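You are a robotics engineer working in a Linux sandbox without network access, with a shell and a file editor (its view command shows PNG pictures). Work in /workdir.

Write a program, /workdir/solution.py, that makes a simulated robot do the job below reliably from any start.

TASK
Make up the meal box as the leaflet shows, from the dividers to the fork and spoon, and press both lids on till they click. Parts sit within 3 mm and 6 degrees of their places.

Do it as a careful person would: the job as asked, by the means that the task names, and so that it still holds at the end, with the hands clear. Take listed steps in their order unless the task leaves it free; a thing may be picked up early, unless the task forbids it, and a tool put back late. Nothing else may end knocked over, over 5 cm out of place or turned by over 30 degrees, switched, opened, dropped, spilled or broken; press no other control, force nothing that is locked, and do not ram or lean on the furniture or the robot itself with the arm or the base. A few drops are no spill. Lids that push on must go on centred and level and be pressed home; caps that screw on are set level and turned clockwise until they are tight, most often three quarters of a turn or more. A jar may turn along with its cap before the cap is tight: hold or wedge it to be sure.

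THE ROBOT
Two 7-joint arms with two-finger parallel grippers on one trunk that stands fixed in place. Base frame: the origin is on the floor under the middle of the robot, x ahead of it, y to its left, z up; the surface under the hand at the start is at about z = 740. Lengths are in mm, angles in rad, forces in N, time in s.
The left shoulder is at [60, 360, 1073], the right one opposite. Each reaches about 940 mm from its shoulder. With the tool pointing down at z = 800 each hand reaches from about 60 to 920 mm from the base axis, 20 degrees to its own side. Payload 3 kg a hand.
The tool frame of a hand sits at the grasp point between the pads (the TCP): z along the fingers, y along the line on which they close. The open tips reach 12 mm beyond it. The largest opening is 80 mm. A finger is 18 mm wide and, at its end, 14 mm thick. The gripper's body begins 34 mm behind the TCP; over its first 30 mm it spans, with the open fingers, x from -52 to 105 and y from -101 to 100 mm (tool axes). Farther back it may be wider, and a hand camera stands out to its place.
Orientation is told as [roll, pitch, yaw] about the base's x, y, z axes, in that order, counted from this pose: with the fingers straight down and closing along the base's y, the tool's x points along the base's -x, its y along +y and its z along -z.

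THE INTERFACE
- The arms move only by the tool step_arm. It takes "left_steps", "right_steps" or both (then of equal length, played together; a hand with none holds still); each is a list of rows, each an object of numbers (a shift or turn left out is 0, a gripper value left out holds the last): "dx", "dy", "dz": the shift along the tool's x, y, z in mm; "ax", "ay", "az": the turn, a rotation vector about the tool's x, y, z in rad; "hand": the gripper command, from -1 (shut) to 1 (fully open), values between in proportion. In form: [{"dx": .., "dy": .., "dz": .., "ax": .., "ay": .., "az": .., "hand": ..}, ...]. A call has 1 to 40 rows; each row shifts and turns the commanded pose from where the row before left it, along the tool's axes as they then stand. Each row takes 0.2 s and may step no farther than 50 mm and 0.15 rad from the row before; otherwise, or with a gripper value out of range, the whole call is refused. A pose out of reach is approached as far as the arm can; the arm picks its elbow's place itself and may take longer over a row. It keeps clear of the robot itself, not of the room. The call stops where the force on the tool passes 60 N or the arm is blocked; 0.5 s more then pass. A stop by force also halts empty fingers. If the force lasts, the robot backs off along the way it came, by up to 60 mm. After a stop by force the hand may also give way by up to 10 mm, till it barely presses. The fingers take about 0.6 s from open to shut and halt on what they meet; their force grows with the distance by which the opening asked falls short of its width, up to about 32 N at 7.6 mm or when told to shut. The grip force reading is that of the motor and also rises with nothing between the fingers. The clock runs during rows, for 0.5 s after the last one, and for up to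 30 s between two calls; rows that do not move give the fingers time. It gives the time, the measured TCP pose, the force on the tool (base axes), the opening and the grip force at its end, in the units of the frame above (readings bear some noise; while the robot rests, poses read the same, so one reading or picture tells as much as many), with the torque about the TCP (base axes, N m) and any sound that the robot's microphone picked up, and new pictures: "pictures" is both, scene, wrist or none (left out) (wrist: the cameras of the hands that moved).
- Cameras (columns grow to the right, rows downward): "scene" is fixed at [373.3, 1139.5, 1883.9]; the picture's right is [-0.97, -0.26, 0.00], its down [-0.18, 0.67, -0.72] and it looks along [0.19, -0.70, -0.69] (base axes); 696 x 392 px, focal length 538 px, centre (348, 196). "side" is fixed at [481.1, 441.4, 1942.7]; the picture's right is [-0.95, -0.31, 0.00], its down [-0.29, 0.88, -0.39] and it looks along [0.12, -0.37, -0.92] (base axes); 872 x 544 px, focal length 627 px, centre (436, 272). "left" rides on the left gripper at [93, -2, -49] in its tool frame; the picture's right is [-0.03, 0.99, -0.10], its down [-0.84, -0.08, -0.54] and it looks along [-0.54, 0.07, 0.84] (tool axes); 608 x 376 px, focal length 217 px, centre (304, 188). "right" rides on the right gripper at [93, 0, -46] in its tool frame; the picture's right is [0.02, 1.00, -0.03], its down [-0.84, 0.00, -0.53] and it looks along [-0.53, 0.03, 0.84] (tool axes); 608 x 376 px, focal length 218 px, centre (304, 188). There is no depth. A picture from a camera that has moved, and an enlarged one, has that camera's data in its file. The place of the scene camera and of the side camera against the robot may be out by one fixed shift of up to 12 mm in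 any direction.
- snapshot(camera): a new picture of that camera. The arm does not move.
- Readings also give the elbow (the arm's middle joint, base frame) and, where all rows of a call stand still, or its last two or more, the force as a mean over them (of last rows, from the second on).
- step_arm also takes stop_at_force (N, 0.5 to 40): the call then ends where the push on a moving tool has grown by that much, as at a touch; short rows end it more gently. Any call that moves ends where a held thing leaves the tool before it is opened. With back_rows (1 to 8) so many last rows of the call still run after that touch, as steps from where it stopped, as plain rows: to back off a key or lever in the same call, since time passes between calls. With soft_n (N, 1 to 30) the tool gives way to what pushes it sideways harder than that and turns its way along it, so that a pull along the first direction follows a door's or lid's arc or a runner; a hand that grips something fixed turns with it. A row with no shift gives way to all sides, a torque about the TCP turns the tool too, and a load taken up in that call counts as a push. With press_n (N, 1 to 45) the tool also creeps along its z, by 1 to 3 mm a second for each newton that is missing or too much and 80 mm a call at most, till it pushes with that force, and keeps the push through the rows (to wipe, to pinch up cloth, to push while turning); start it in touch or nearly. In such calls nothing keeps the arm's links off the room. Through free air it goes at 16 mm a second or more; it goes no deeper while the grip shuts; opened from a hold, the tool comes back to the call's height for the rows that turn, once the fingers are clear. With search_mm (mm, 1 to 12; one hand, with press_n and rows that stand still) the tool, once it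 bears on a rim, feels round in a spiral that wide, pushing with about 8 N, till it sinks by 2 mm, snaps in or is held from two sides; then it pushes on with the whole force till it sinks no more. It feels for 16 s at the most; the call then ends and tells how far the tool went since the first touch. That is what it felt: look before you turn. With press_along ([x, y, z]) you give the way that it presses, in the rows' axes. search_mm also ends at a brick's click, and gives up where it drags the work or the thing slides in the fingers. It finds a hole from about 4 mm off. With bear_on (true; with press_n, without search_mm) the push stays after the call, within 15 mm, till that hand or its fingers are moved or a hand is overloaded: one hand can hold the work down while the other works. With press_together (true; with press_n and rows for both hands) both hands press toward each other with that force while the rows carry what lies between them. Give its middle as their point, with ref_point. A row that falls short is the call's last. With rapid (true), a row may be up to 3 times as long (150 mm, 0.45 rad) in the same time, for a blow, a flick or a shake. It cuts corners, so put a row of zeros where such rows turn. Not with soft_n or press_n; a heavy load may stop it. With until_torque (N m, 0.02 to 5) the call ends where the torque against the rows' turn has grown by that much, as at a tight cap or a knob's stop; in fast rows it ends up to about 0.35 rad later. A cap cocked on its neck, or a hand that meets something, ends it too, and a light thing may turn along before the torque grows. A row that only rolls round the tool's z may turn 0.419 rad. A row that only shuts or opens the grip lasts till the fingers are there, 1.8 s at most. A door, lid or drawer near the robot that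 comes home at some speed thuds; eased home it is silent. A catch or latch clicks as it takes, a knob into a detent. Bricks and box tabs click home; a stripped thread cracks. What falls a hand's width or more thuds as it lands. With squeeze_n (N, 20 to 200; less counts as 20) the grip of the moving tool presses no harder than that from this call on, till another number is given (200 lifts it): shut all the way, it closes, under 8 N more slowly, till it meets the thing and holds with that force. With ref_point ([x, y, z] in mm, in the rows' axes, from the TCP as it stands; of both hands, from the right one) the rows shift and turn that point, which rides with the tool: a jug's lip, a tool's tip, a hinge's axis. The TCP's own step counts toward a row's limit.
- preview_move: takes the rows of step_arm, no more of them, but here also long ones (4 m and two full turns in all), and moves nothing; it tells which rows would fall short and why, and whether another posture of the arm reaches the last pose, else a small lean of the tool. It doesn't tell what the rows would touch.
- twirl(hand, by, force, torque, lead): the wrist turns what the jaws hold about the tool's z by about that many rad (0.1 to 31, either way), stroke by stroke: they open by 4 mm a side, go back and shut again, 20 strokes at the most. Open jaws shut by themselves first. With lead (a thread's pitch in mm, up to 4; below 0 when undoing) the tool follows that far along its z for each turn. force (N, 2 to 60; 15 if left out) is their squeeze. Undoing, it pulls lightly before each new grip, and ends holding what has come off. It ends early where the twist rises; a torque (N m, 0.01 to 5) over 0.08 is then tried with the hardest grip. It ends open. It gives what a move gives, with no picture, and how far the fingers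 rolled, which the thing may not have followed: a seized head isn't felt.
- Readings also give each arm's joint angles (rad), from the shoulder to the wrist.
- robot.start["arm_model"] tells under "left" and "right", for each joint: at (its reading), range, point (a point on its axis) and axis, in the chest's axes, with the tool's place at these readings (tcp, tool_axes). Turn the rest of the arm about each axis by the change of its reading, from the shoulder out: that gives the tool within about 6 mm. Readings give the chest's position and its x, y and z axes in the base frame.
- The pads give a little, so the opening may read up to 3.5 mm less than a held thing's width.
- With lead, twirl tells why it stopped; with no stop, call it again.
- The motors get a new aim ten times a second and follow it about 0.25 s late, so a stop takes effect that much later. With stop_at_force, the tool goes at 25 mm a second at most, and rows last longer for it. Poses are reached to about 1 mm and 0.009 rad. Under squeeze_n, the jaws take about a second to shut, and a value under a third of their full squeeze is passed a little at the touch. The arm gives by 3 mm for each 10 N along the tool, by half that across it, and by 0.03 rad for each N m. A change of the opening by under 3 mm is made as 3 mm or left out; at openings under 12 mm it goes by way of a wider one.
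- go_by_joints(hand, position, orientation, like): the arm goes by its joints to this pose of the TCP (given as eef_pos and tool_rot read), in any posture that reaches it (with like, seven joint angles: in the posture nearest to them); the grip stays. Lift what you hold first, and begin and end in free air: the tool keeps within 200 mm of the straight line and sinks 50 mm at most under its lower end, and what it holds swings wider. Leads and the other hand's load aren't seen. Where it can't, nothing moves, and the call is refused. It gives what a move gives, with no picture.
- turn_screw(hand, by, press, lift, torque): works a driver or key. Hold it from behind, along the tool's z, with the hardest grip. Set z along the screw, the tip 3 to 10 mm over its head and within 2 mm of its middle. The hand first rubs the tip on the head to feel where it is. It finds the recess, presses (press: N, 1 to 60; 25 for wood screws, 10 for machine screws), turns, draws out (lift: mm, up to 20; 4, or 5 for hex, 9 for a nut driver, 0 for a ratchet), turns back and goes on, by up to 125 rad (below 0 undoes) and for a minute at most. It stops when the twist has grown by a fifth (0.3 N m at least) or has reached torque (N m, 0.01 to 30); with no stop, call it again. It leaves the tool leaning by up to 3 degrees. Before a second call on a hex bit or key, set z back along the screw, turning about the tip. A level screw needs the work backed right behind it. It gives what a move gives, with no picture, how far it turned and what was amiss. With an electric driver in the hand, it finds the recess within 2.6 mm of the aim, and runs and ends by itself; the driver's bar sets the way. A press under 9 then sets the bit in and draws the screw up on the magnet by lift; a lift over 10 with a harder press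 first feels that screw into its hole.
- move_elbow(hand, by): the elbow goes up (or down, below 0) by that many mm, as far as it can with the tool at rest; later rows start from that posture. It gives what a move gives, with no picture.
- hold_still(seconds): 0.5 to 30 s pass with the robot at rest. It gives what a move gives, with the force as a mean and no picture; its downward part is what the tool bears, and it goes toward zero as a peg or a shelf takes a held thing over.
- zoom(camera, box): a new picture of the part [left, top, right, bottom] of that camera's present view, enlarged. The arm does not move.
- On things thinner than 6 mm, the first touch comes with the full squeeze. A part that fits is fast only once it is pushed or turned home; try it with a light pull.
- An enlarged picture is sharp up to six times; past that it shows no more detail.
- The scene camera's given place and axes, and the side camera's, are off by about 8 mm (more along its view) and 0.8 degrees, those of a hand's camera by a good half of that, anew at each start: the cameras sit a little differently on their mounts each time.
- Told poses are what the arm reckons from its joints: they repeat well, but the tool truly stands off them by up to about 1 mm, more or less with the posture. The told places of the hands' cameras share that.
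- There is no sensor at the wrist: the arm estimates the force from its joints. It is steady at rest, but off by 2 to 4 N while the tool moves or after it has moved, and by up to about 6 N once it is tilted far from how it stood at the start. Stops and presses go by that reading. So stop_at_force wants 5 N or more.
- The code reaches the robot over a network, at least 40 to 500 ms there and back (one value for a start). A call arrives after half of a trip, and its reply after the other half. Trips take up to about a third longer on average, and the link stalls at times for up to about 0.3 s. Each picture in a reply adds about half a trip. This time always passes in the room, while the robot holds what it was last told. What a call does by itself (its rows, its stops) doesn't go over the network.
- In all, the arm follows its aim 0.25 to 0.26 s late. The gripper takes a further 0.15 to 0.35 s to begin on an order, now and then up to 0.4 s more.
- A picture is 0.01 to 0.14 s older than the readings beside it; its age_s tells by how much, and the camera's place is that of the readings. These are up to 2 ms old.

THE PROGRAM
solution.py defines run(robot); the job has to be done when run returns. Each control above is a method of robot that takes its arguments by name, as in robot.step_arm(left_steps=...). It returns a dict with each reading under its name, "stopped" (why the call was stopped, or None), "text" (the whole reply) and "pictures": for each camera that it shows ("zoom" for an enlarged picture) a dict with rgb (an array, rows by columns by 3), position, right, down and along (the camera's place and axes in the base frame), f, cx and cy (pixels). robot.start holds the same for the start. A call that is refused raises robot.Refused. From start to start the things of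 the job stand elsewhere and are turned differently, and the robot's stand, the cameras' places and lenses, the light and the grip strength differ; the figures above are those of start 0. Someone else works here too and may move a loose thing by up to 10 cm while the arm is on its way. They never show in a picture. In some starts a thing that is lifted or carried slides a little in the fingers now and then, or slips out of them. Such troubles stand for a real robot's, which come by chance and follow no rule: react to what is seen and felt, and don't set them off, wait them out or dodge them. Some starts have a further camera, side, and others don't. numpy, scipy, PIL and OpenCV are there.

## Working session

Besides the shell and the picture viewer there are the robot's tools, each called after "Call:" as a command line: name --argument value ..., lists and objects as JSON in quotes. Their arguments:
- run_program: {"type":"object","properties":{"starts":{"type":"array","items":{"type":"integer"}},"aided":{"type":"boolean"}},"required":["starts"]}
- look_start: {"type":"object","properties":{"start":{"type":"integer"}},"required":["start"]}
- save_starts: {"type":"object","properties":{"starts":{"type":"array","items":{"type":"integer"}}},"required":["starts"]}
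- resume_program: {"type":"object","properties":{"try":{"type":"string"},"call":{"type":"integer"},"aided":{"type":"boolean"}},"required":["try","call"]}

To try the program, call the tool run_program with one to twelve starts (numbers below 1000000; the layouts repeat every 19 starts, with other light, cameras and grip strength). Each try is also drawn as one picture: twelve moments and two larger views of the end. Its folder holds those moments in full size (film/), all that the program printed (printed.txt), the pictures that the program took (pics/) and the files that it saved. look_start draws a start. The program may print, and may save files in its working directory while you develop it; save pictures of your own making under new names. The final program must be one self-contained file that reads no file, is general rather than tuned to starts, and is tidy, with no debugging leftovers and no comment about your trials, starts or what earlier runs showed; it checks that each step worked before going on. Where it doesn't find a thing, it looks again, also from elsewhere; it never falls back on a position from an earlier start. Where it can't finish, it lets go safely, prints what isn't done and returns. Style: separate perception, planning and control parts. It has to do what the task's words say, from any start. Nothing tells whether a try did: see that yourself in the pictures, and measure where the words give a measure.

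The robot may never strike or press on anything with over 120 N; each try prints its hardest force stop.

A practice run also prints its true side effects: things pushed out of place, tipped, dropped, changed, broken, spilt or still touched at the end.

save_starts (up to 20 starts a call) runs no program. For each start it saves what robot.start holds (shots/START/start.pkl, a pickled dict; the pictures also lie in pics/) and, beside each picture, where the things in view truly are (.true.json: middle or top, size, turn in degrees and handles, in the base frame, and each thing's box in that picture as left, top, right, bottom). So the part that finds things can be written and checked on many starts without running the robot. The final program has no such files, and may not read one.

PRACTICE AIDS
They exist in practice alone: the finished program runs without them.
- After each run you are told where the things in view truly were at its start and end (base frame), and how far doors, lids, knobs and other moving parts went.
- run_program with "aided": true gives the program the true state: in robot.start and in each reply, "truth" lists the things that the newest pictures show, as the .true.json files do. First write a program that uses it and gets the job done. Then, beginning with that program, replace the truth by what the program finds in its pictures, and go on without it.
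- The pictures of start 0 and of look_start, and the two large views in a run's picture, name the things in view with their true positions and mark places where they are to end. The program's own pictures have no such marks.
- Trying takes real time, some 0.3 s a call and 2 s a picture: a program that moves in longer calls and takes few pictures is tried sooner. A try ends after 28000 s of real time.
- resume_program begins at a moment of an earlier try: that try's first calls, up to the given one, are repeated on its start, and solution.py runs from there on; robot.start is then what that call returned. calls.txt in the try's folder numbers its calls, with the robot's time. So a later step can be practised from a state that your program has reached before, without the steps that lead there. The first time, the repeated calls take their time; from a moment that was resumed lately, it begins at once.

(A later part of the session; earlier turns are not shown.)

Call:
run_program --starts '[67,69,70,72,73,75,76,77,79,80,81,97]' --aided true

```text
start 67: the program ran to its end; ended at 877 s after 419 calls; force stops 0; side effects: none; picture: runs/032_start67/film.png
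truly, at the start (base frame, mm): meal box middle [782.0, 130.0, 761.0], turned 32.0 degrees; long divider middle [762.0, 485.0, 768.0], turned -154.0 degrees; short divider middle [737.0, 391.0, 768.0], turned 105.0 degrees; short divider middle [704.0, 372.0, 768.0], turned 110.0 degrees; rice tub middle [520.0, 292.0, 778.0], turned -140.0 degrees; stew tub middle [568.0, 381.0, 778.0], turned 90.0 degrees; sauce pot middle [652.0, 507.0, 773.0], turned 64.0 degrees; takeaway fork middle [748.0, -162.0, 766.0], turned -97.0 degrees; takeaway spoon middle [646.0, -156.0, 759.0], turned -111.0 degrees; sauce pot lid middle [550.0, 502.0, 762.0], turned -106.0 degrees; meal box lid middle [916.0, -147.0, 784.0], turned 175.0 degrees; divider board middle [639.0, 411.0, 754.0], turned -74.0 degrees; meal lid board middle [800.0, -157.0, 754.0], turned -82.0 degrees
truly, at the end (base frame, mm): meal box middle [684.0, 98.0, 761.0], turned 22.0 degrees; long divider middle [690.0, 82.0, 763.0], turned -158.0 degrees; short divider middle [699.0, 145.0, 763.0], turned 112.0 degrees; short divider middle [642.0, 122.0, 763.0], turned 112.0 degrees; rice tub middle [609.0, 109.0, 773.0], turned -158.0 degrees; stew tub middle [732.0, 158.0, 773.0], turned 21.0 degrees; sauce pot middle [668.0, 133.0, 768.0], turned 73.0 degrees; takeaway fork middle [696.0, 64.0, 756.0], turned 22.0 degrees; takeaway spoon middle [710.0, 33.0, 756.0], turned 21.0 degrees; sauce pot lid middle [668.0, 133.0, 786.0], turned -99.0 degrees; meal box lid middle [684.0, 98.0, 800.0], turned -158.0 degrees; divider board middle [639.0, 411.0, 754.0], turned -74.0 degrees
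END f[-0.4 0.1] s[0.8 0.4] true [-1.6 0.4] [-0.2 0.8] clicks 2 slides [2, 1]
END t 876.9 calls 419 views 138 cpu 90

start 69: the program ran to its end; ended at 946 s after 472 calls; force stops 0; side effects: none; picture: runs/032_start69/film.png
truly, at the start (base frame, mm): meal box middle [820.0, 125.0, 760.0], turned -33.0 degrees; long divider middle [800.0, 425.0, 766.0], turned 108.0 degrees; short divider middle [767.0, 368.0, 766.0], turned 108.0 degrees; short divider middle [697.0, 339.0, 766.0], turned 109.0 degrees; rice tub middle [585.0, 338.0, 775.0], turned -114.0 degrees; stew tub middle [569.0, 237.0, 775.0], turned -129.0 degrees; sauce pot middle [698.0, 492.0, 770.0], turned -91.0 degrees; takeaway fork middle [771.0, -264.0, 766.0], turned -97.0 degrees; takeaway spoon middle [718.0, -232.0, 765.0], turned 103.0 degrees; sauce pot lid middle [612.0, 499.0, 757.0], turned -75.0 degrees; meal box lid middle [929.0, -329.0, 781.0], turned 156.0 degrees; divider board middle [674.0, 383.0, 753.0], turned -72.0 degrees; meal lid board middle [830.0, -240.0, 754.0], turned -89.0 degrees
truly, at the end (base frame, mm): meal box middle [717.0, 103.0, 760.0], turned -33.0 degrees; long divider middle [708.0, 90.0, 761.0], turned 147.0 degrees; short divider middle [760.0, 117.0, 761.0], turned -123.0 degrees; short divider middle [712.0, 148.0, 761.0], turned -123.0 degrees; rice tub middle [682.0, 166.0, 770.0], turned -32.0 degrees; stew tub middle [785.0, 99.0, 770.0], turned -33.0 degrees; sauce pot middle [737.0, 132.0, 765.0], turned -116.0 degrees; takeaway fork middle [697.0, 74.0, 755.0], turned -34.0 degrees; takeaway spoon middle [679.0, 47.0, 754.0], turned -33.0 degrees; sauce pot lid middle [737.0, 132.0, 782.0], turned -34.0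 degrees; meal box lid middle [717.0, 103.0, 796.0], turned 147.0 degrees; divider board middle [674.0, 384.0, 753.0], turned -72.0 degrees
the box is not where it was.
the box lid does not go into its seat.
END f[0.6 -0.2] s[0.5 -0.8] true [-1. -1.] [-1.4 -1.2] clicks 2 slides [1, 1]
END t 945.6 calls 472 views 161 cpu 99

start 70: the program ran to its end; ended at 887 s after 434 calls; force stops 0; side effects: none; picture: runs/032_start70/film.png
truly, at the start (base frame, mm): meal box middle [760.0, -25.0, 760.0], turned 108.0 degrees; long divider middle [890.0, 308.0, 767.0], turned 77.0 degrees; short divider middle [833.0, 210.0, 767.0], turned 93.0 degrees; short divider middle [764.0, 213.0, 767.0], turned 94.0 degrees; rice tub middle [614.0, 254.0, 777.0], turned 101.0 degrees; stew tub middle [563.0, 146.0, 777.0], turned 119.0 degrees; sauce pot middle [777.0, 368.0, 771.0], turned 123.0 degrees; takeaway fork middle [625.0, -358.0, 769.0], turned 94.0 degrees; takeaway spoon middle [568.0, -301.0, 761.0], turned 103.0 degrees; sauce pot lid middle [674.0, 436.0, 750.0], turned 86.0 degrees; meal box lid middle [834.0, -297.0, 783.0], turned 48.0 degrees; divider board middle [723.0, 258.0, 753.0], turned -86.0 degrees; meal lid board middle [705.0, -349.0, 753.0], turned -84.0 degrees
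truly, at the end (base frame, mm): meal box middle [683.0, -42.0, 760.0], turned 108.0 degrees; long divider middle [700.0, -36.0, 761.0], turned -72.0 degrees; short divider middle [656.0, -84.0, 761.0], turned -162.0 degrees; short divider middle [636.0, -24.0, 761.0], turned -162.0 degrees; rice tub middle [667.0, -118.0, 771.0], turned 108.0 degrees; stew tub middle [626.0, 10.0, 771.0], turned 108.0 degrees; sauce pot middle [646.0, -55.0, 766.0], turned 66.0 degrees; takeaway fork middle [718.0, -31.0, 754.0], turned 108.0 degrees; takeaway spoon middle [752.0, -20.0, 754.0], turned 108.0 degrees; sauce pot lid middle [646.0, -55.0, 785.0], turned 44.0 degrees; meal box lid middle [683.0, -42.0, 799.0], turned 108.0 degrees; meal lid board middle [708.0, -349.0, 753.0], turned -84.0 degrees; divider board middle [723.0, 258.0, 753.0], turned -86.0 degrees
END f[0.4 0.6] s[-0.1 -0.6] true [-0.4 0.8] [-0.4 0.3] clicks 2 slides [2, 1]
END t 886.6 calls 434 views 146 cpu 95

start 72: the program ran to its end; ended at 903 s after 441 calls; force stops 0; side effects: none; picture: runs/032_start72/film.png
truly, at the start (base frame, mm): meal box middle [745.0, 16.0, 759.0], turned -153.0 degrees; long divider middle [861.0, 355.0, 766.0], turned 108.0 degrees; short divider middle [844.0, 282.0, 766.0], turned 109.0 degrees; short divider middle [764.0, 273.0, 766.0], turned 114.0 degrees; rice tub middle [613.0, 172.0, 775.0], turned -61.0 degrees; stew tub middle [656.0, 280.0, 775.0], turned -86.0 degrees; sauce pot middle [585.0, 416.0, 761.0], turned 11.0 degrees; takeaway fork middle [663.0, -304.0, 769.0], turned -102.0 degrees; takeaway spoon middle [589.0, -285.0, 765.0], turned 70.0 degrees; sauce pot lid middle [716.0, 434.0, 759.0], turned -25.0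 degrees; meal box lid middle [843.0, -321.0, 783.0], turned -75.0 degrees; divider board middle [730.0, 313.0, 752.0], turned -72.0 degrees; meal lid board middle [728.0, -313.0, 753.0], turned -98.0 degrees
truly, at the end (base frame, mm): meal box middle [687.0, -4.0, 759.0], turned -163.0 degrees; long divider middle [682.0, 13.0, 760.0], turned -163.0 degrees; short divider middle [669.0, -48.0, 760.0], turned 106.0 degrees; short divider middle [727.0, -30.0, 760.0], turned 107.0 degrees; rice tub middle [758.0, -20.0, 770.0], turned 17.0 degrees; stew tub middle [636.0, -57.0, 770.0], turned -164.0 degrees; sauce pot middle [698.0, -39.0, 765.0], turned 12.0 degrees; takeaway fork middle [677.0, 31.0, 754.0], turned -164.0 degrees; takeaway spoon middle [668.0, 62.0, 754.0], turned -163.0 degrees; sauce pot lid middle [698.0, -39.0, 783.0], turned -21.0 degrees; meal box lid middle [687.0, -4.0, 797.0], turned 17.0 degrees; meal lid board middle [728.0, -313.0, 753.0], turned -98.0 degrees; divider board middle [730.0, 313.0, 752.0], turned -72.0 degrees
END f[0.3 -0.2] s[-0.3 0.7] true [-0.7 -1.1] [-1.1 -0.1] clicks 2 slides [1, 2]
END t 902.4 calls 441 views 141 cpu 85

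start 73: the program ran to its end; ended at 777 s after 407 calls; force stops 0; side effects: none; picture: runs/032_start73/film.png
truly, at the start (base frame, mm): meal box middle [800.0, 33.0, 750.0], turned 12.0 degrees; long divider middle [790.0, 357.0, 757.0], turned 17.0 degrees; short divider middle [807.0, 278.0, 757.0], turned 99.0 degrees; short divider middle [736.0, 259.0, 757.0], turned 103.0 degrees; rice tub middle [620.0, 193.0, 767.0], turned 15.0 degrees; stew tub middle [601.0, 303.0, 767.0], turned 91.0 degrees; sauce pot middle [601.0, 370.0, 762.0], turned 76.0 degrees; takeaway fork middle [678.0, -229.0, 760.0], turned -103.0 degrees; takeaway spoon middle [577.0, -203.0, 745.0], turned -109.0 degrees; sauce pot lid middle [520.0, 444.0, 741.0], turned -30.0 degrees; meal box lid middle [840.0, -320.0, 774.0], turned -52.0 degrees; meal lid board middle [750.0, -245.0, 744.0], turned -103.0 degrees; divider board middle [710.0, 311.0, 743.0], turned -81.0 degrees
truly, at the end (base frame, mm): meal box middle [734.0, 23.0, 750.0], turned 2.0 degrees; long divider middle [735.0, 5.0, 752.0], turned 2.0 degrees; short divider middle [765.0, 63.0, 752.0], turned 92.0 degrees; short divider middle [701.0, 60.0, 752.0], turned 92.0 degrees; rice tub middle [666.0, 59.0, 762.0], turned 2.0 degrees; stew tub middle [800.0, 65.0, 762.0], turned -178.0 degrees; sauce pot middle [732.0, 62.0, 757.0], turned 76.0 degrees; takeaway fork middle [735.0, -14.0, 745.0], turned 2.0 degrees; takeaway spoon middle [737.0, -49.0, 745.0], turned 2.0 degrees; sauce pot lid middle [732.0, 62.0, 775.0], turned -28.0 degrees; meal box lid middle [734.0, 23.0, 790.0], turned 2.0 degrees; divider board middle [710.0, 311.0, 743.0], turned -81.0 degrees; meal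 lid board middle [750.0, -245.0, 744.0], turned -103.0 degrees
END f[0.7 0.6] s[0.1 0.7] true [-0.3 0.4] [0.5 0.5] clicks 2 slides [1, 1]
END t 776.8 calls 407 views 135 cpu 98

start 75: the program ran to its end; ended at 834 s after 429 calls; force stops 0; side effects: none; picture: runs/032_start75/film.png
truly, at the start (base frame, mm): meal box middle [762.0, 123.0, 763.0], turned 5.0 degrees; long divider middle [763.0, 451.0, 769.0], turned -58.0 degrees; short divider middle [730.0, 366.0, 769.0], turned 96.0 degrees; short divider middle [692.0, 340.0, 769.0], turned 101.0 degrees; rice tub middle [530.0, 384.0, 778.0], turned 161.0 degrees; stew tub middle [591.0, 290.0, 778.0], turned -159.0 degrees; sauce pot middle [663.0, 557.0, 765.0], turned -57.0 degrees; takeaway fork middle [668.0, -236.0, 773.0], turned -62.0 degrees; takeaway spoon middle [600.0, -263.0, 769.0], turned 102.0 degrees; sauce pot lid middle [569.0, 559.0, 755.0], turned 127.0 degrees; meal box lid middle [849.0, -114.0, 784.0], turned 150.0 degrees; divider board middle [666.0, 380.0, 757.0], turned -82.0 degrees; meal lid board middle [737.0, -205.0, 758.0], turned -64.0 degrees
truly, at the end (base frame, mm): meal box middle [685.0, 114.0, 763.0], turned 4.0 degrees; long divider middle [686.0, 98.0, 764.0], turned 4.0 degrees; short divider middle [655.0, 145.0, 764.0], turned 94.0 degrees; short divider middle [710.0, 149.0, 764.0], turned 94.0 degrees; rice tub middle [623.0, 142.0, 773.0], turned 4.0 degrees; stew tub middle [741.0, 152.0, 773.0], turned -176.0 degrees; sauce pot middle [681.0, 148.0, 769.0], turned -52.0 degrees; takeaway fork middle [687.0, 80.0, 758.0], turned 5.0 degrees; takeaway spoon middle [689.0, 50.0, 758.0], turned 5.0 degrees; sauce pot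 lid middle [681.0, 148.0, 785.0], turned 132.0 degrees; meal box lid middle [685.0, 114.0, 798.0], turned -176.0 degrees; divider board middle [666.0, 380.0, 757.0], turned -82.0 degrees; meal lid board middle [737.0, -205.0, 758.0], turned -64.0 degrees
the sauce pot is not where it was.
END f[0. -1.4] s[-0.6 -0. ] true [-0.4 -1.4] [-0.5 -0.6] clicks 2 slides [1, 1]
END t 834.1 calls 429 views 141 cpu 73

start 76: the program ran to its end; ended at 833 s after 427 calls; force stops 0; side effects: none; picture: runs/032_start76/film.png
truly, at the start (base frame, mm): meal box middle [695.0, -69.0, 755.0], turned -15.0 degrees; long divider middle [903.0, 163.0, 761.0], turned -98.0 degrees; short divider middle [837.0, 213.0, 761.0], turned 77.0 degrees; short divider middle [786.0, 215.0, 761.0], turned 98.0 degrees; rice tub middle [700.0, 270.0, 771.0], turned -153.0 degrees; stew tub middle [655.0, 162.0, 771.0], turned 42.0 degrees; sauce pot middle [774.0, 347.0, 766.0], turned 79.0 degrees; takeaway fork middle [652.0, -331.0, 764.0], turned -87.0 degrees; takeaway spoon middle [530.0, -354.0, 745.0], turned -102.0 degrees; sauce pot lid middle [661.0, 409.0, 752.0], turned -114.0 degrees; meal box lid middle [782.0, -345.0, 778.0], turned 98.0 degrees; divider board middle [781.0, 260.0, 748.0], turned -99.0 degrees; meal lid board middle [709.0, -332.0, 749.0], turned -96.0 degrees
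truly, at the end (base frame, mm): meal box middle [679.0, -10.0, 755.0], turned -5.0 degrees; long divider middle [678.0, -27.0, 756.0], turned -5.0 degrees; short divider middle [653.0, 28.0, 756.0], turned -95.0 degrees; short divider middle [712.0, 23.0, 756.0], turned 85.0 degrees; rice tub middle [619.0, 31.0, 766.0], turned 175.0 degrees; stew tub middle [745.0, 20.0, 766.0], turned -5.0 degrees; sauce pot middle [681.0, 27.0, 761.0], turned 74.0 degrees; takeaway fork middle [676.0, -45.0, 749.0], turned -5.0 degrees; takeaway spoon middle [673.0, -78.0, 749.0], turned -5.0 degrees; sauce pot lid middle [681.0, 27.0, 778.0], turned -48.0 degrees; meal box lid middle [679.0, -10.0, 792.0], turned 175.0 degrees; meal lid board middle [709.0, -332.0, 749.0], turned -96.0 degrees; divider board middle [782.0, 260.0, 748.0], turned -99.0 degrees
END f[0. 0.3] s[1. -0.5] true [0.1 -0.3] [-0.1 -0.6] clicks 2 slides [2, 1]
END t 833.4 calls 427 views 141 cpu 78

start 77: the program ran to its end; ended at 840 s after 438 calls; force stops 0; side effects: none; picture: runs/032_start77/film.png
truly, at the start (base frame, mm): meal box middle [801.0, 61.0, 759.0], turned -118.0 degrees; long divider middle [868.0, 415.0, 766.0], turned 94.0 degrees; short divider middle [811.0, 358.0, 766.0], turned 94.0 degrees; short divider middle [746.0, 361.0, 766.0], turned 91.0 degrees; rice tub middle [682.0, 361.0, 775.0], turned 19.0 degrees; stew tub middle [637.0, 241.0, 771.0], turned -58.0 degrees; sauce pot middle [782.0, 462.0, 770.0], turned -149.0 degrees; takeaway fork middle [705.0, -254.0, 768.0], turned -78.0 degrees; takeaway spoon middle [639.0, -255.0, 768.0], turned 92.0 degrees; sauce pot lid middle [646.0, 479.0, 759.0], turned 133.0 degrees; meal box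 lid middle [873.0, -288.0, 782.0], turned -11.0 degrees; meal lid board middle [770.0, -249.0, 753.0], turned -80.0 degrees; divider board middle [724.0, 397.0, 753.0], turned -86.0 degrees
truly, at the end (base frame, mm): meal box middle [725.0, 61.0, 759.0], turned -118.0 degrees; long divider middle [710.0, 68.0, 761.0], turned -118.0 degrees; short divider middle [743.0, 19.0, 761.0], turned 153.0 degrees; short divider middle [769.0, 70.0, 761.0], turned 153.0 degrees; rice tub middle [785.0, 99.0, 770.0], turned 62.0 degrees; stew tub middle [727.0, -10.0, 770.0], turned -118.0 degrees; sauce pot middle [754.0, 45.0, 765.0], turned -103.0 degrees; takeaway fork middle [693.0, 76.0, 754.0], turned -118.0 degrees; takeaway spoon middle [665.0, 92.0, 754.0], turned -117.0 degrees; sauce pot lid middle [754.0, 45.0, 782.0], turned 167.0 degrees; meal box lid middle [725.0, 61.0, 796.0], turned 62.0 degrees; divider board middle [725.0, 397.0, 753.0], turned -86.0 degrees; meal lid board middle [770.0, -249.0, 753.0], turned -80.0 degrees
the stew tub is not where it was.
END f[0.7 -0.2] s[0.2 0.1] true [1.8 -1. ] [0.8 -0.9] clicks 2 slides [1, 1]
END t 840.1 calls 438 views 142 cpu 100

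start 79: the program ran to its end; ended at 902 s after 428 calls; force stops 0; side effects: none; picture: runs/032_start79/film.png
truly, at the start (base frame, mm): meal box middle [782.0, 246.0, 757.0], turned 80.0 degrees; long divider middle [609.0, 473.0, 764.0], turned -97.0 degrees; short divider middle [691.0, 486.0, 764.0], turned 88.0 degrees; short divider middle [659.0, 481.0, 764.0], turned 97.0 degrees; rice tub middle [706.0, 618.0, 773.0], turned -28.0 degrees; stew tub middle [507.0, 405.0, 773.0], turned -156.0 degrees; sauce pot middle [603.0, 610.0, 768.0], turned -165.0 degrees; takeaway fork middle [723.0, -111.0, 767.0], turned -104.0 degrees; takeaway spoon middle [656.0, -12.0, 759.0], turned -93.0 degrees; sauce pot lid middle [481.0, 605.0, 758.0], turned -83.0 degrees; meal box lid middle [861.0, -148.0, 781.0], turned -15.0 degrees; divider board middle [618.0, 521.0, 751.0], turned -83.0 degrees; meal lid board middle [790.0, -103.0, 752.0], turned -94.0 degrees
truly, at the end (base frame, mm): meal box middle [644.0, 196.0, 757.0], turned -81.0 degrees; long divider middle [628.0, 193.0, 759.0], turned 99.0 degrees; short divider middle [675.0, 230.0, 759.0], turned 9.0 degrees; short divider middle [684.0, 172.0, 759.0], turned -171.0 degrees; rice tub middle [669.0, 263.0, 768.0], turned -80.0 degrees; stew tub middle [689.0, 139.0, 768.0], turned -81.0 degrees; sauce pot middle [680.0, 201.0, 763.0], turned 129.0 degrees; takeaway fork middle [610.0, 190.0, 752.0], turned -80.0 degrees; takeaway spoon middle [578.0, 185.0, 752.0], turned -81.0 degrees; sauce pot lid middle [680.0, 201.0, 781.0], turned -133.0 degrees; meal box lid middle [644.0, 196.0, 794.0], turned 99.0 degrees; divider board middle [618.0, 521.0, 751.0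], turned -83.0 degrees
END f[0.3 0.1] s[-0.2 1. ] true [0.6 0.4] [0.5 0.9] clicks 2 slides [1, 1]
END t 901.9 calls 428 views 143 cpu 103

start 80: the program ran to its end; ended at 838 s after 417 calls; force stops 0; side effects: none; picture: runs/032_start80/film.png
truly, at the start (base frame, mm): meal box middle [790.0, 76.0, 755.0], turned -121.0 degrees; long divider middle [863.0, 360.0, 752.0], turned 98.0 degrees; short divider middle [763.0, 389.0, 761.0], turned 113.0 degrees; short divider middle [725.0, 370.0, 761.0], turned 119.0 degrees; rice tub middle [561.0, 265.0, 769.0], turned -85.0 degrees; stew tub middle [565.0, 367.0, 769.0], turned 87.0 degrees; sauce pot middle [679.0, 483.0, 765.0], turned -92.0 degrees; takeaway fork middle [693.0, -247.0, 765.0], turned 95.0 degrees; takeaway spoon middle [638.0, -365.0, 757.0], turned 101.0 degrees; sauce pot lid middle [576.0, 445.0, 755.0], turned -43.0 degrees; meal box lid middle [871.0, -329.0, 774.0], turned -157.0 degrees; meal lid board middle [763.0, -250.0, 750.0], turned -86.0 degrees
truly, at the end (base frame, mm): meal box middle [722.0, 65.0, 755.0], turned -121.0 degrees; long divider middle [709.0, 73.0, 756.0], turned -121.0 degrees; short divider middle [736.0, 25.0, 756.0], turned 149.0 degrees; short divider middle [764.0, 71.0, 756.0], turned 148.0 degrees; rice tub middle [782.0, 98.0, 765.0], turned -121.0 degrees; stew tub middle [720.0, -3.0, 765.0], turned 58.0 degrees; sauce pot middle [750.0, 49.0, 760.0], turned -50.0 degrees; takeaway fork middle [695.0, 81.0, 750.0], turned -122.0 degrees; takeaway spoon middle [669.0, 97.0, 750.0], turned -121.0 degrees; sauce pot lid middle [750.0, 49.0, 776.0], turned -13.0 degrees; meal box lid middle [722.0, 65.0, 789.0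], turned -121.0 degrees; divider board middle [668.0, 388.0, 749.0], turned -71.0 degrees; meal lid board middle [763.0, -250.0, 750.0], turned -86.0 degrees
END f[0.2 0.6] s[0.7 1. ] true [0.2 0.9] [-0.1 0.8] clicks 2 slides [1, 1]
END t 837.9 calls 417 views 135 cpu 90

start 81: the program ran to its end; ended at 830 s after 458 calls; force stops 0; side effects: none; picture: runs/032_start81/film.png
truly, at the start (base frame, mm): meal box middle [807.0, -132.0, 752.0], turned 144.0 degrees; long divider middle [915.0, 180.0, 758.0], turned 52.0 degrees; short divider middle [814.0, 93.0, 758.0], turned 83.0 degrees; short divider middle [752.0, 115.0, 758.0], turned 94.0 degrees; rice tub middle [618.0, 182.0, 768.0], turned 139.0 degrees; stew tub middle [630.0, 64.0, 768.0], turned -171.0 degrees; sauce pot middle [616.0, 277.0, 763.0], turned -87.0 degrees; takeaway fork middle [646.0, -435.0, 759.0], turned 84.0 degrees; takeaway spoon middle [561.0, -319.0, 744.0], turned 61.0 degrees; sauce pot lid middle [777.0, 322.0, 743.0], turned -179.0 degrees; meal box lid middle [793.0, -394.0, 774.0], turned -13.0 degrees; meal lid board middle [715.0, -442.0, 745.0], turned -96.0 degrees; divider board middle [749.0, 154.0, 745.0], turned -98.0 degrees
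truly, at the end (base frame, mm): meal box middle [682.0, -103.0, 752.0], turned 4.0 degrees; long divider middle [683.0, -120.0, 753.0], turned 5.0 degrees; short divider middle [649.0, -69.0, 753.0], turned -86.0 degrees; short divider middle [709.0, -65.0, 753.0], turned 95.0 degrees; rice tub middle [614.0, -72.0, 763.0], turned 5.0 degrees; stew tub middle [743.0, -62.0, 763.0], turned -175.0 degrees; sauce pot middle [678.0, -66.0, 758.0], turned -81.0 degrees; takeaway fork middle [685.0, -138.0, 746.0], turned 5.0 degrees; takeaway spoon middle [687.0, -172.0, 746.0], turned 5.0 degrees; sauce pot lid middle [678.0, -66.0, 775.0], turned 157.0 degrees; meal box lid middle [682.0, -103.0, 789.0], turned 4.0 degrees; meal lid board middle [717.0, -445.0, 745.0], turned -97.0 degrees
the pot lid is not where it was.
the pot lid is nowhere to be seen.
END f[0.4 0.2] s[-0.3 -0.2] true [0.6 0.4] [0.2 -0.2] clicks 2 slides [1, 1]
END t 829.9 calls 458 views 159 cpu 85

start 97: the program ran to its end; ended at 819 s after 438 calls; force stops 1, the hardest at 60 N; side effects: none; picture: runs/032_start97/film.png
truly, at the start (base frame, mm): meal box middle [812.0, 186.0, 763.0], turned 63.0 degrees; long divider middle [709.0, 565.0, 770.0], turned -57.0 degrees; short divider middle [755.0, 415.0, 770.0], turned 100.0 degrees; short divider middle [704.0, 407.0, 770.0], turned 100.0 degrees; rice tub middle [564.0, 361.0, 780.0], turned -63.0 degrees; stew tub middle [525.0, 473.0, 780.0], turned -145.0 degrees; sauce pot middle [652.0, 461.0, 774.0], turned -159.0 degrees; takeaway fork middle [702.0, -159.0, 768.0], turned 116.0 degrees; takeaway spoon middle [620.0, -258.0, 757.0], turned 138.0 degrees; sauce pot lid middle [595.0, 621.0, 754.0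], turned -11.0 degrees; meal box lid middle [900.0, -120.0, 787.0], turned 3.0 degrees; divider board middle [660.0, 446.0, 756.0], turned -80.0 degrees; meal lid board middle [762.0, -151.0, 756.0], turned -77.0 degrees
truly, at the end (base frame, mm): meal box middle [662.0, 115.0, 763.0], turned 33.0 degrees; long divider middle [672.0, 101.0, 765.0], turned 33.0 degrees; short divider middle [617.0, 129.0, 765.0], turned 123.0 degrees; short divider middle [668.0, 163.0, 765.0], turned 123.0 degrees; rice tub middle [587.0, 112.0, 774.0], turned -147.0 degrees; stew tub middle [697.0, 183.0, 774.0], turned -147.0 degrees; sauce pot middle [642.0, 145.0, 769.0], turned -139.0 degrees; takeaway fork middle [681.0, 84.0, 758.0], turned 33.0 degrees; takeaway spoon middle [700.0, 56.0, 758.0], turned 33.0 degrees; sauce pot lid middle [642.0, 145.0, 787.0], turned -6.0 degrees; meal box lid middle [662.0, 115.0, 801.0], turned 33.0 degrees; divider board middle [660.0, 446.0, 756.0], turned -80.0 degrees
the right arm did not get through (it fell short).
END f[-0.9 -0.2] s[-0.7 0.4] true [-0.9 -0.1] [-0.3 0.3] clicks 2 slides [2, 1]
END t 818.8 calls 438 views 141 cpu 83
```

```bash
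cd /workdir && cp -r src src_032 && wc -l src/* && ls runs | tail -15 && for s in 69 81 97; do echo "== $s"; cat runs/032_start$s/printed.txt | head -30; done
```

```text
   105 src/00_geometry.py
   242 src/10_shapes.py
   687 src/20_perception.py
   530 src/30_planning.py
   212 src/40_control.py
   553 src/50_job.py
  2329 total
031_start65
031_start66
031_start71
032_start67
032_start69
032_start70
032_start72
032_start73
032_start75
032_start76
032_start77
032_start79
032_start80
032_start81
032_start97
== 69
the box is not where it was.
the box lid does not go into its seat.
END f[0.6 -0.2] s[0.5 -0.8] true [-1. -1.] [-1.4 -1.2] clicks 2 slides [1, 1]
END t 945.6 calls 472 views 161 cpu 99
== 81
the pot lid is not where it was.
the pot lid is nowhere to be seen.
END f[0.4 0.2] s[-0.3 -0.2] true [0.6 0.4] [0.2 -0.2] clicks 2 slides [1, 1]
END t 829.9 calls 458 views 159 cpu 85
== 97
the right arm did not get through (it fell short).
END f[-0.9 -0.2] s[-0.7 0.4] true [-0.9 -0.1] [-0.3 0.3] clicks 2 slides [2, 1]
END t 818.8 calls 438 views 141 cpu 83
```

```bash
cd /workdir; cat dev/trace.py | head -120
```

```text
# ---- dev only ----
import re, pickle, sys, time, traceback
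np.set_printoptions(precision=1, suppress=True, linewidth=200)
LAST = []; EV = []; VIEWS = []; JOB = []
class Spy:
    def __init__(s, r): s._r = r; s.n = 0; s.start = r.start; s.Refused = r.Refused; s.last = r.start; s.truth = None
    def __getattr__(s, name):
        def call(**k):
            s.n += 1
            r = getattr(s._r, name)(**k)
            if 'truth' in r and r['truth']: s.truth = r['truth']
            if 't' in r and 'left_eef_pos' in r: s.last = r
            if name == 'step_arm':
                h = 'left' if 'left_steps' in k else 'right'
                opt = {a: b for a, b in k.items() if not a.endswith('_steps') and a != 'press_along'}
                extra = {a: b for a, b in r.items() if a not in s.start and a != 'truth' and 'mean' not in a and 'joints allow' not in a and 'as much as was asked' not in str(b) and not a.startswith('stop')}
                if opt or r['stopped'] or extra:
                    print(f"   #{s.n} {h[0]}", *[f"{a[:5]}{b:.0f}" for a, b in opt.items()], f"z{r[h+'_eef_pos'][2]} F{np.array(r[h+'_wrist_force']).round().astype(int)} g{r[h+'_finger_gap']}", 'touch' if 'as much as was asked' in str(r['stopped']) else (r['stopped'] or ''), extra or '')
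            return r
        return call
def state(w): return [(t.kind.name, t.pose.copy(), t.scale, t.holder) for t in w.things]
def short(a):
    if isinstance(a, Thing): return f"{a.kind.name}{a.middle if not a.holder else '(held)'}"
    if isinstance(a, Arm): return a.name
    if isinstance(a, Pick): return f"pick {a.hand} {a.grip.tool[:3,3]} z{a.grip.tool[:3,2].round(2).tolist()} open {a.opening} cost {a.cost:.1f}"
    if isinstance(a, (bool, np.bool_, str)): return str(a)
    if isinstance(a, float): return f"{a:.2f}"
    if isinstance(a, list) and a and isinstance(a[0], Thing): return str([short(t) for t in a])
    return ''
QS = []
_fit = fit
def fit(leeways, views, *a, **k):
    r = _fit(leeways, views, *a, **k)
    QS.append(' '.join(t.kind.name[:5] + ':' + ','.join(f"{100*h/max(n,1):.0f}/{n:.0f}" for h, n in v) for t, v in list(r.items())[:2]))
    return r
_view = Driver.view
def view(self, arm, pic):
    v = _view(self, arm, pic); v.n = self.robot.n; v.truth = self.robot.truth; VIEWS.append(v); return v
Driver.view = view
def spy_world(name):
    f = getattr(World, name)
    def g(w, *a, **k):
        before = state(w); QS.clear(); t0 = time.process_time()
        enc = [('thing', w.things.index(x)) if isinstance(x, Thing) else ('view', x.n) if isinstance(x, View) else ('views', [v.n for v in x]) if isinstance(x, list) and x and isinstance(x[0], View) else ('kind', x.name) if isinstance(x, Kind) else ('raw', x if isinstance(x, (tuple, np.ndarray, float, int)) else None) for x in a]
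        r = f(w, *a, **k)
        EV.append(dict(name=name, seated=[w.things.index(t) for t in w.seated], args=enc, before=before, after=state(w), mounts={h: m.mount.error.copy() for h, m in JOB[0].arms.items()}))
        ch = ' '.join(f"d{difference(before[i][1], w.things[i].pose) * [1,1,1,57,57,57]}" for kk, i in enc if kk == 'thing')
        print(f"  E{len(EV)-1} {name}", *filter(None, map(short, a)), '->', short(r), ch, '|', ' '.join(QS) if name in ('missing', 'clings') else (QS[-1] if QS and name.startswith(('measure', 'match')) else ''))
        return r
    setattr(World, name, g)
for _n in [n for n in vars(World) if n.startswith(('find', 'measure', 'calib', 'refind', 'missing', 'identify', 'match_up', 'clings'))]: spy_world(_n)
def spy_job(name):
    f = getattr(Job, name)
    def g(j, *a, **k):
        if name not in ('misfit', 'lower'): print(f"#{j.driver.robot.n} {name}", *filter(None, map(short, a)))
        r = f(j, *a, **k)
        if name == 'lower': print('   lowered to', round(r, 1), difference(a[1], a[0].tool) * [1,1,1,57,57,57])
        if name == 'misfit' and norm(r[0]) < 30 and LAST != [str(r)]: LAST[:] = [str(r)]; print('MISFIT', a[0].kind.name, r[0], r[1] * 57.3)
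        return r
    setattr(Job, name, g)
_pt = plan_transfer
def plan_transfer(*a):
    r = _pt(*a); print('  ', short(r)); return r
for _n in ('search', 'misfit', 'take', 'put', 'lower', 'press_on', 'slide', 'hand_over', 'set_down', 'check_cutlery'):
    if hasattr(Job, _n): spy_job(_n)
_ut = Driver.unwind
def ut(d, arm):
    j = arm.joints; s = arm.stuck; _ut(d, arm); print('   JOINTS', arm.name, 'STUCK' * s, np.array(j), np.array(arm.joints))
Driver.unwind = ut
_init = Job.__init__
def init(j, robot): _init(j, robot); JOB.append(j)
Job.__init__ = init
def verdict(j, spy):
    out = []
    for t in j.world.seated:
        if t.kind in (FORK, SPOON): out.append(f"{t.kind.name[0]}{j.misfit(t)[0][:2]}")
    for v in VIEWS[::-1]:
        T = {t['name']: t for t in v.truth or []}
        if all(k in T for k in ('meal box', 'takeaway fork', 'takeaway spoon')):
            b = T['meal box']; B = inv(shift(*b['centre']) @ turn(Z * np.radians(b['yaw'])))
            out += ['true'] + [str((apply(B, T[k]['centre']) - Y * y * j.world.scale)[:2]) for k, y in (('takeaway fork', -35), ('takeaway spoon', -68))]
            break
    return ' '.join(out) + f" clicks {len(j.caught)} slides {[n for t, n in j.touches.items() if t.kind in (FORK, SPOON)]}"
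_run = run
def run(robot):
    spy = Spy(robot)
    try: _run(spy)
    except Exception: print(traceback.format_exc()[-1500:])
    j = JOB[0]
    try: print('END', verdict(j, spy))
    except Exception: print(traceback.format_exc()[-500:])
    print('END t', spy.last['t'], 'calls', spy.n, 'views', len(VIEWS), 'cpu', round(time.process_time()))
    pickle.dump(dict(ev=EV, views={v.n: (v.focal, v.centre, v.hand, v.tools, v.gaps, v.truth) for v in VIEWS}, told={h: a.mount.told for h, a in j.arms.items()}, top=j.world.top, boards=j.world.boards, final=state(j.world)), open('trace.pkl', 'wb'))
    LOGF.close(); _print('\n'.join(KEY))
_print = print; LOGF = open('trace.txt', 'w'); KEY = []
def print(*a):
    s = ' '.join(map(str, a)); s = s[:4] + re.sub(r'(?<=[ \[]) +', '', s[4:]); _print(s, file=LOGF, flush=True)
    if s.startswith(('While', 'Trying', 'Not done', 'END', 'Traceback')) and s[-200:].replace('Trying again: ', '') not in KEY: KEY.append(s[-200:].replace('Trying again: ', ''))
```

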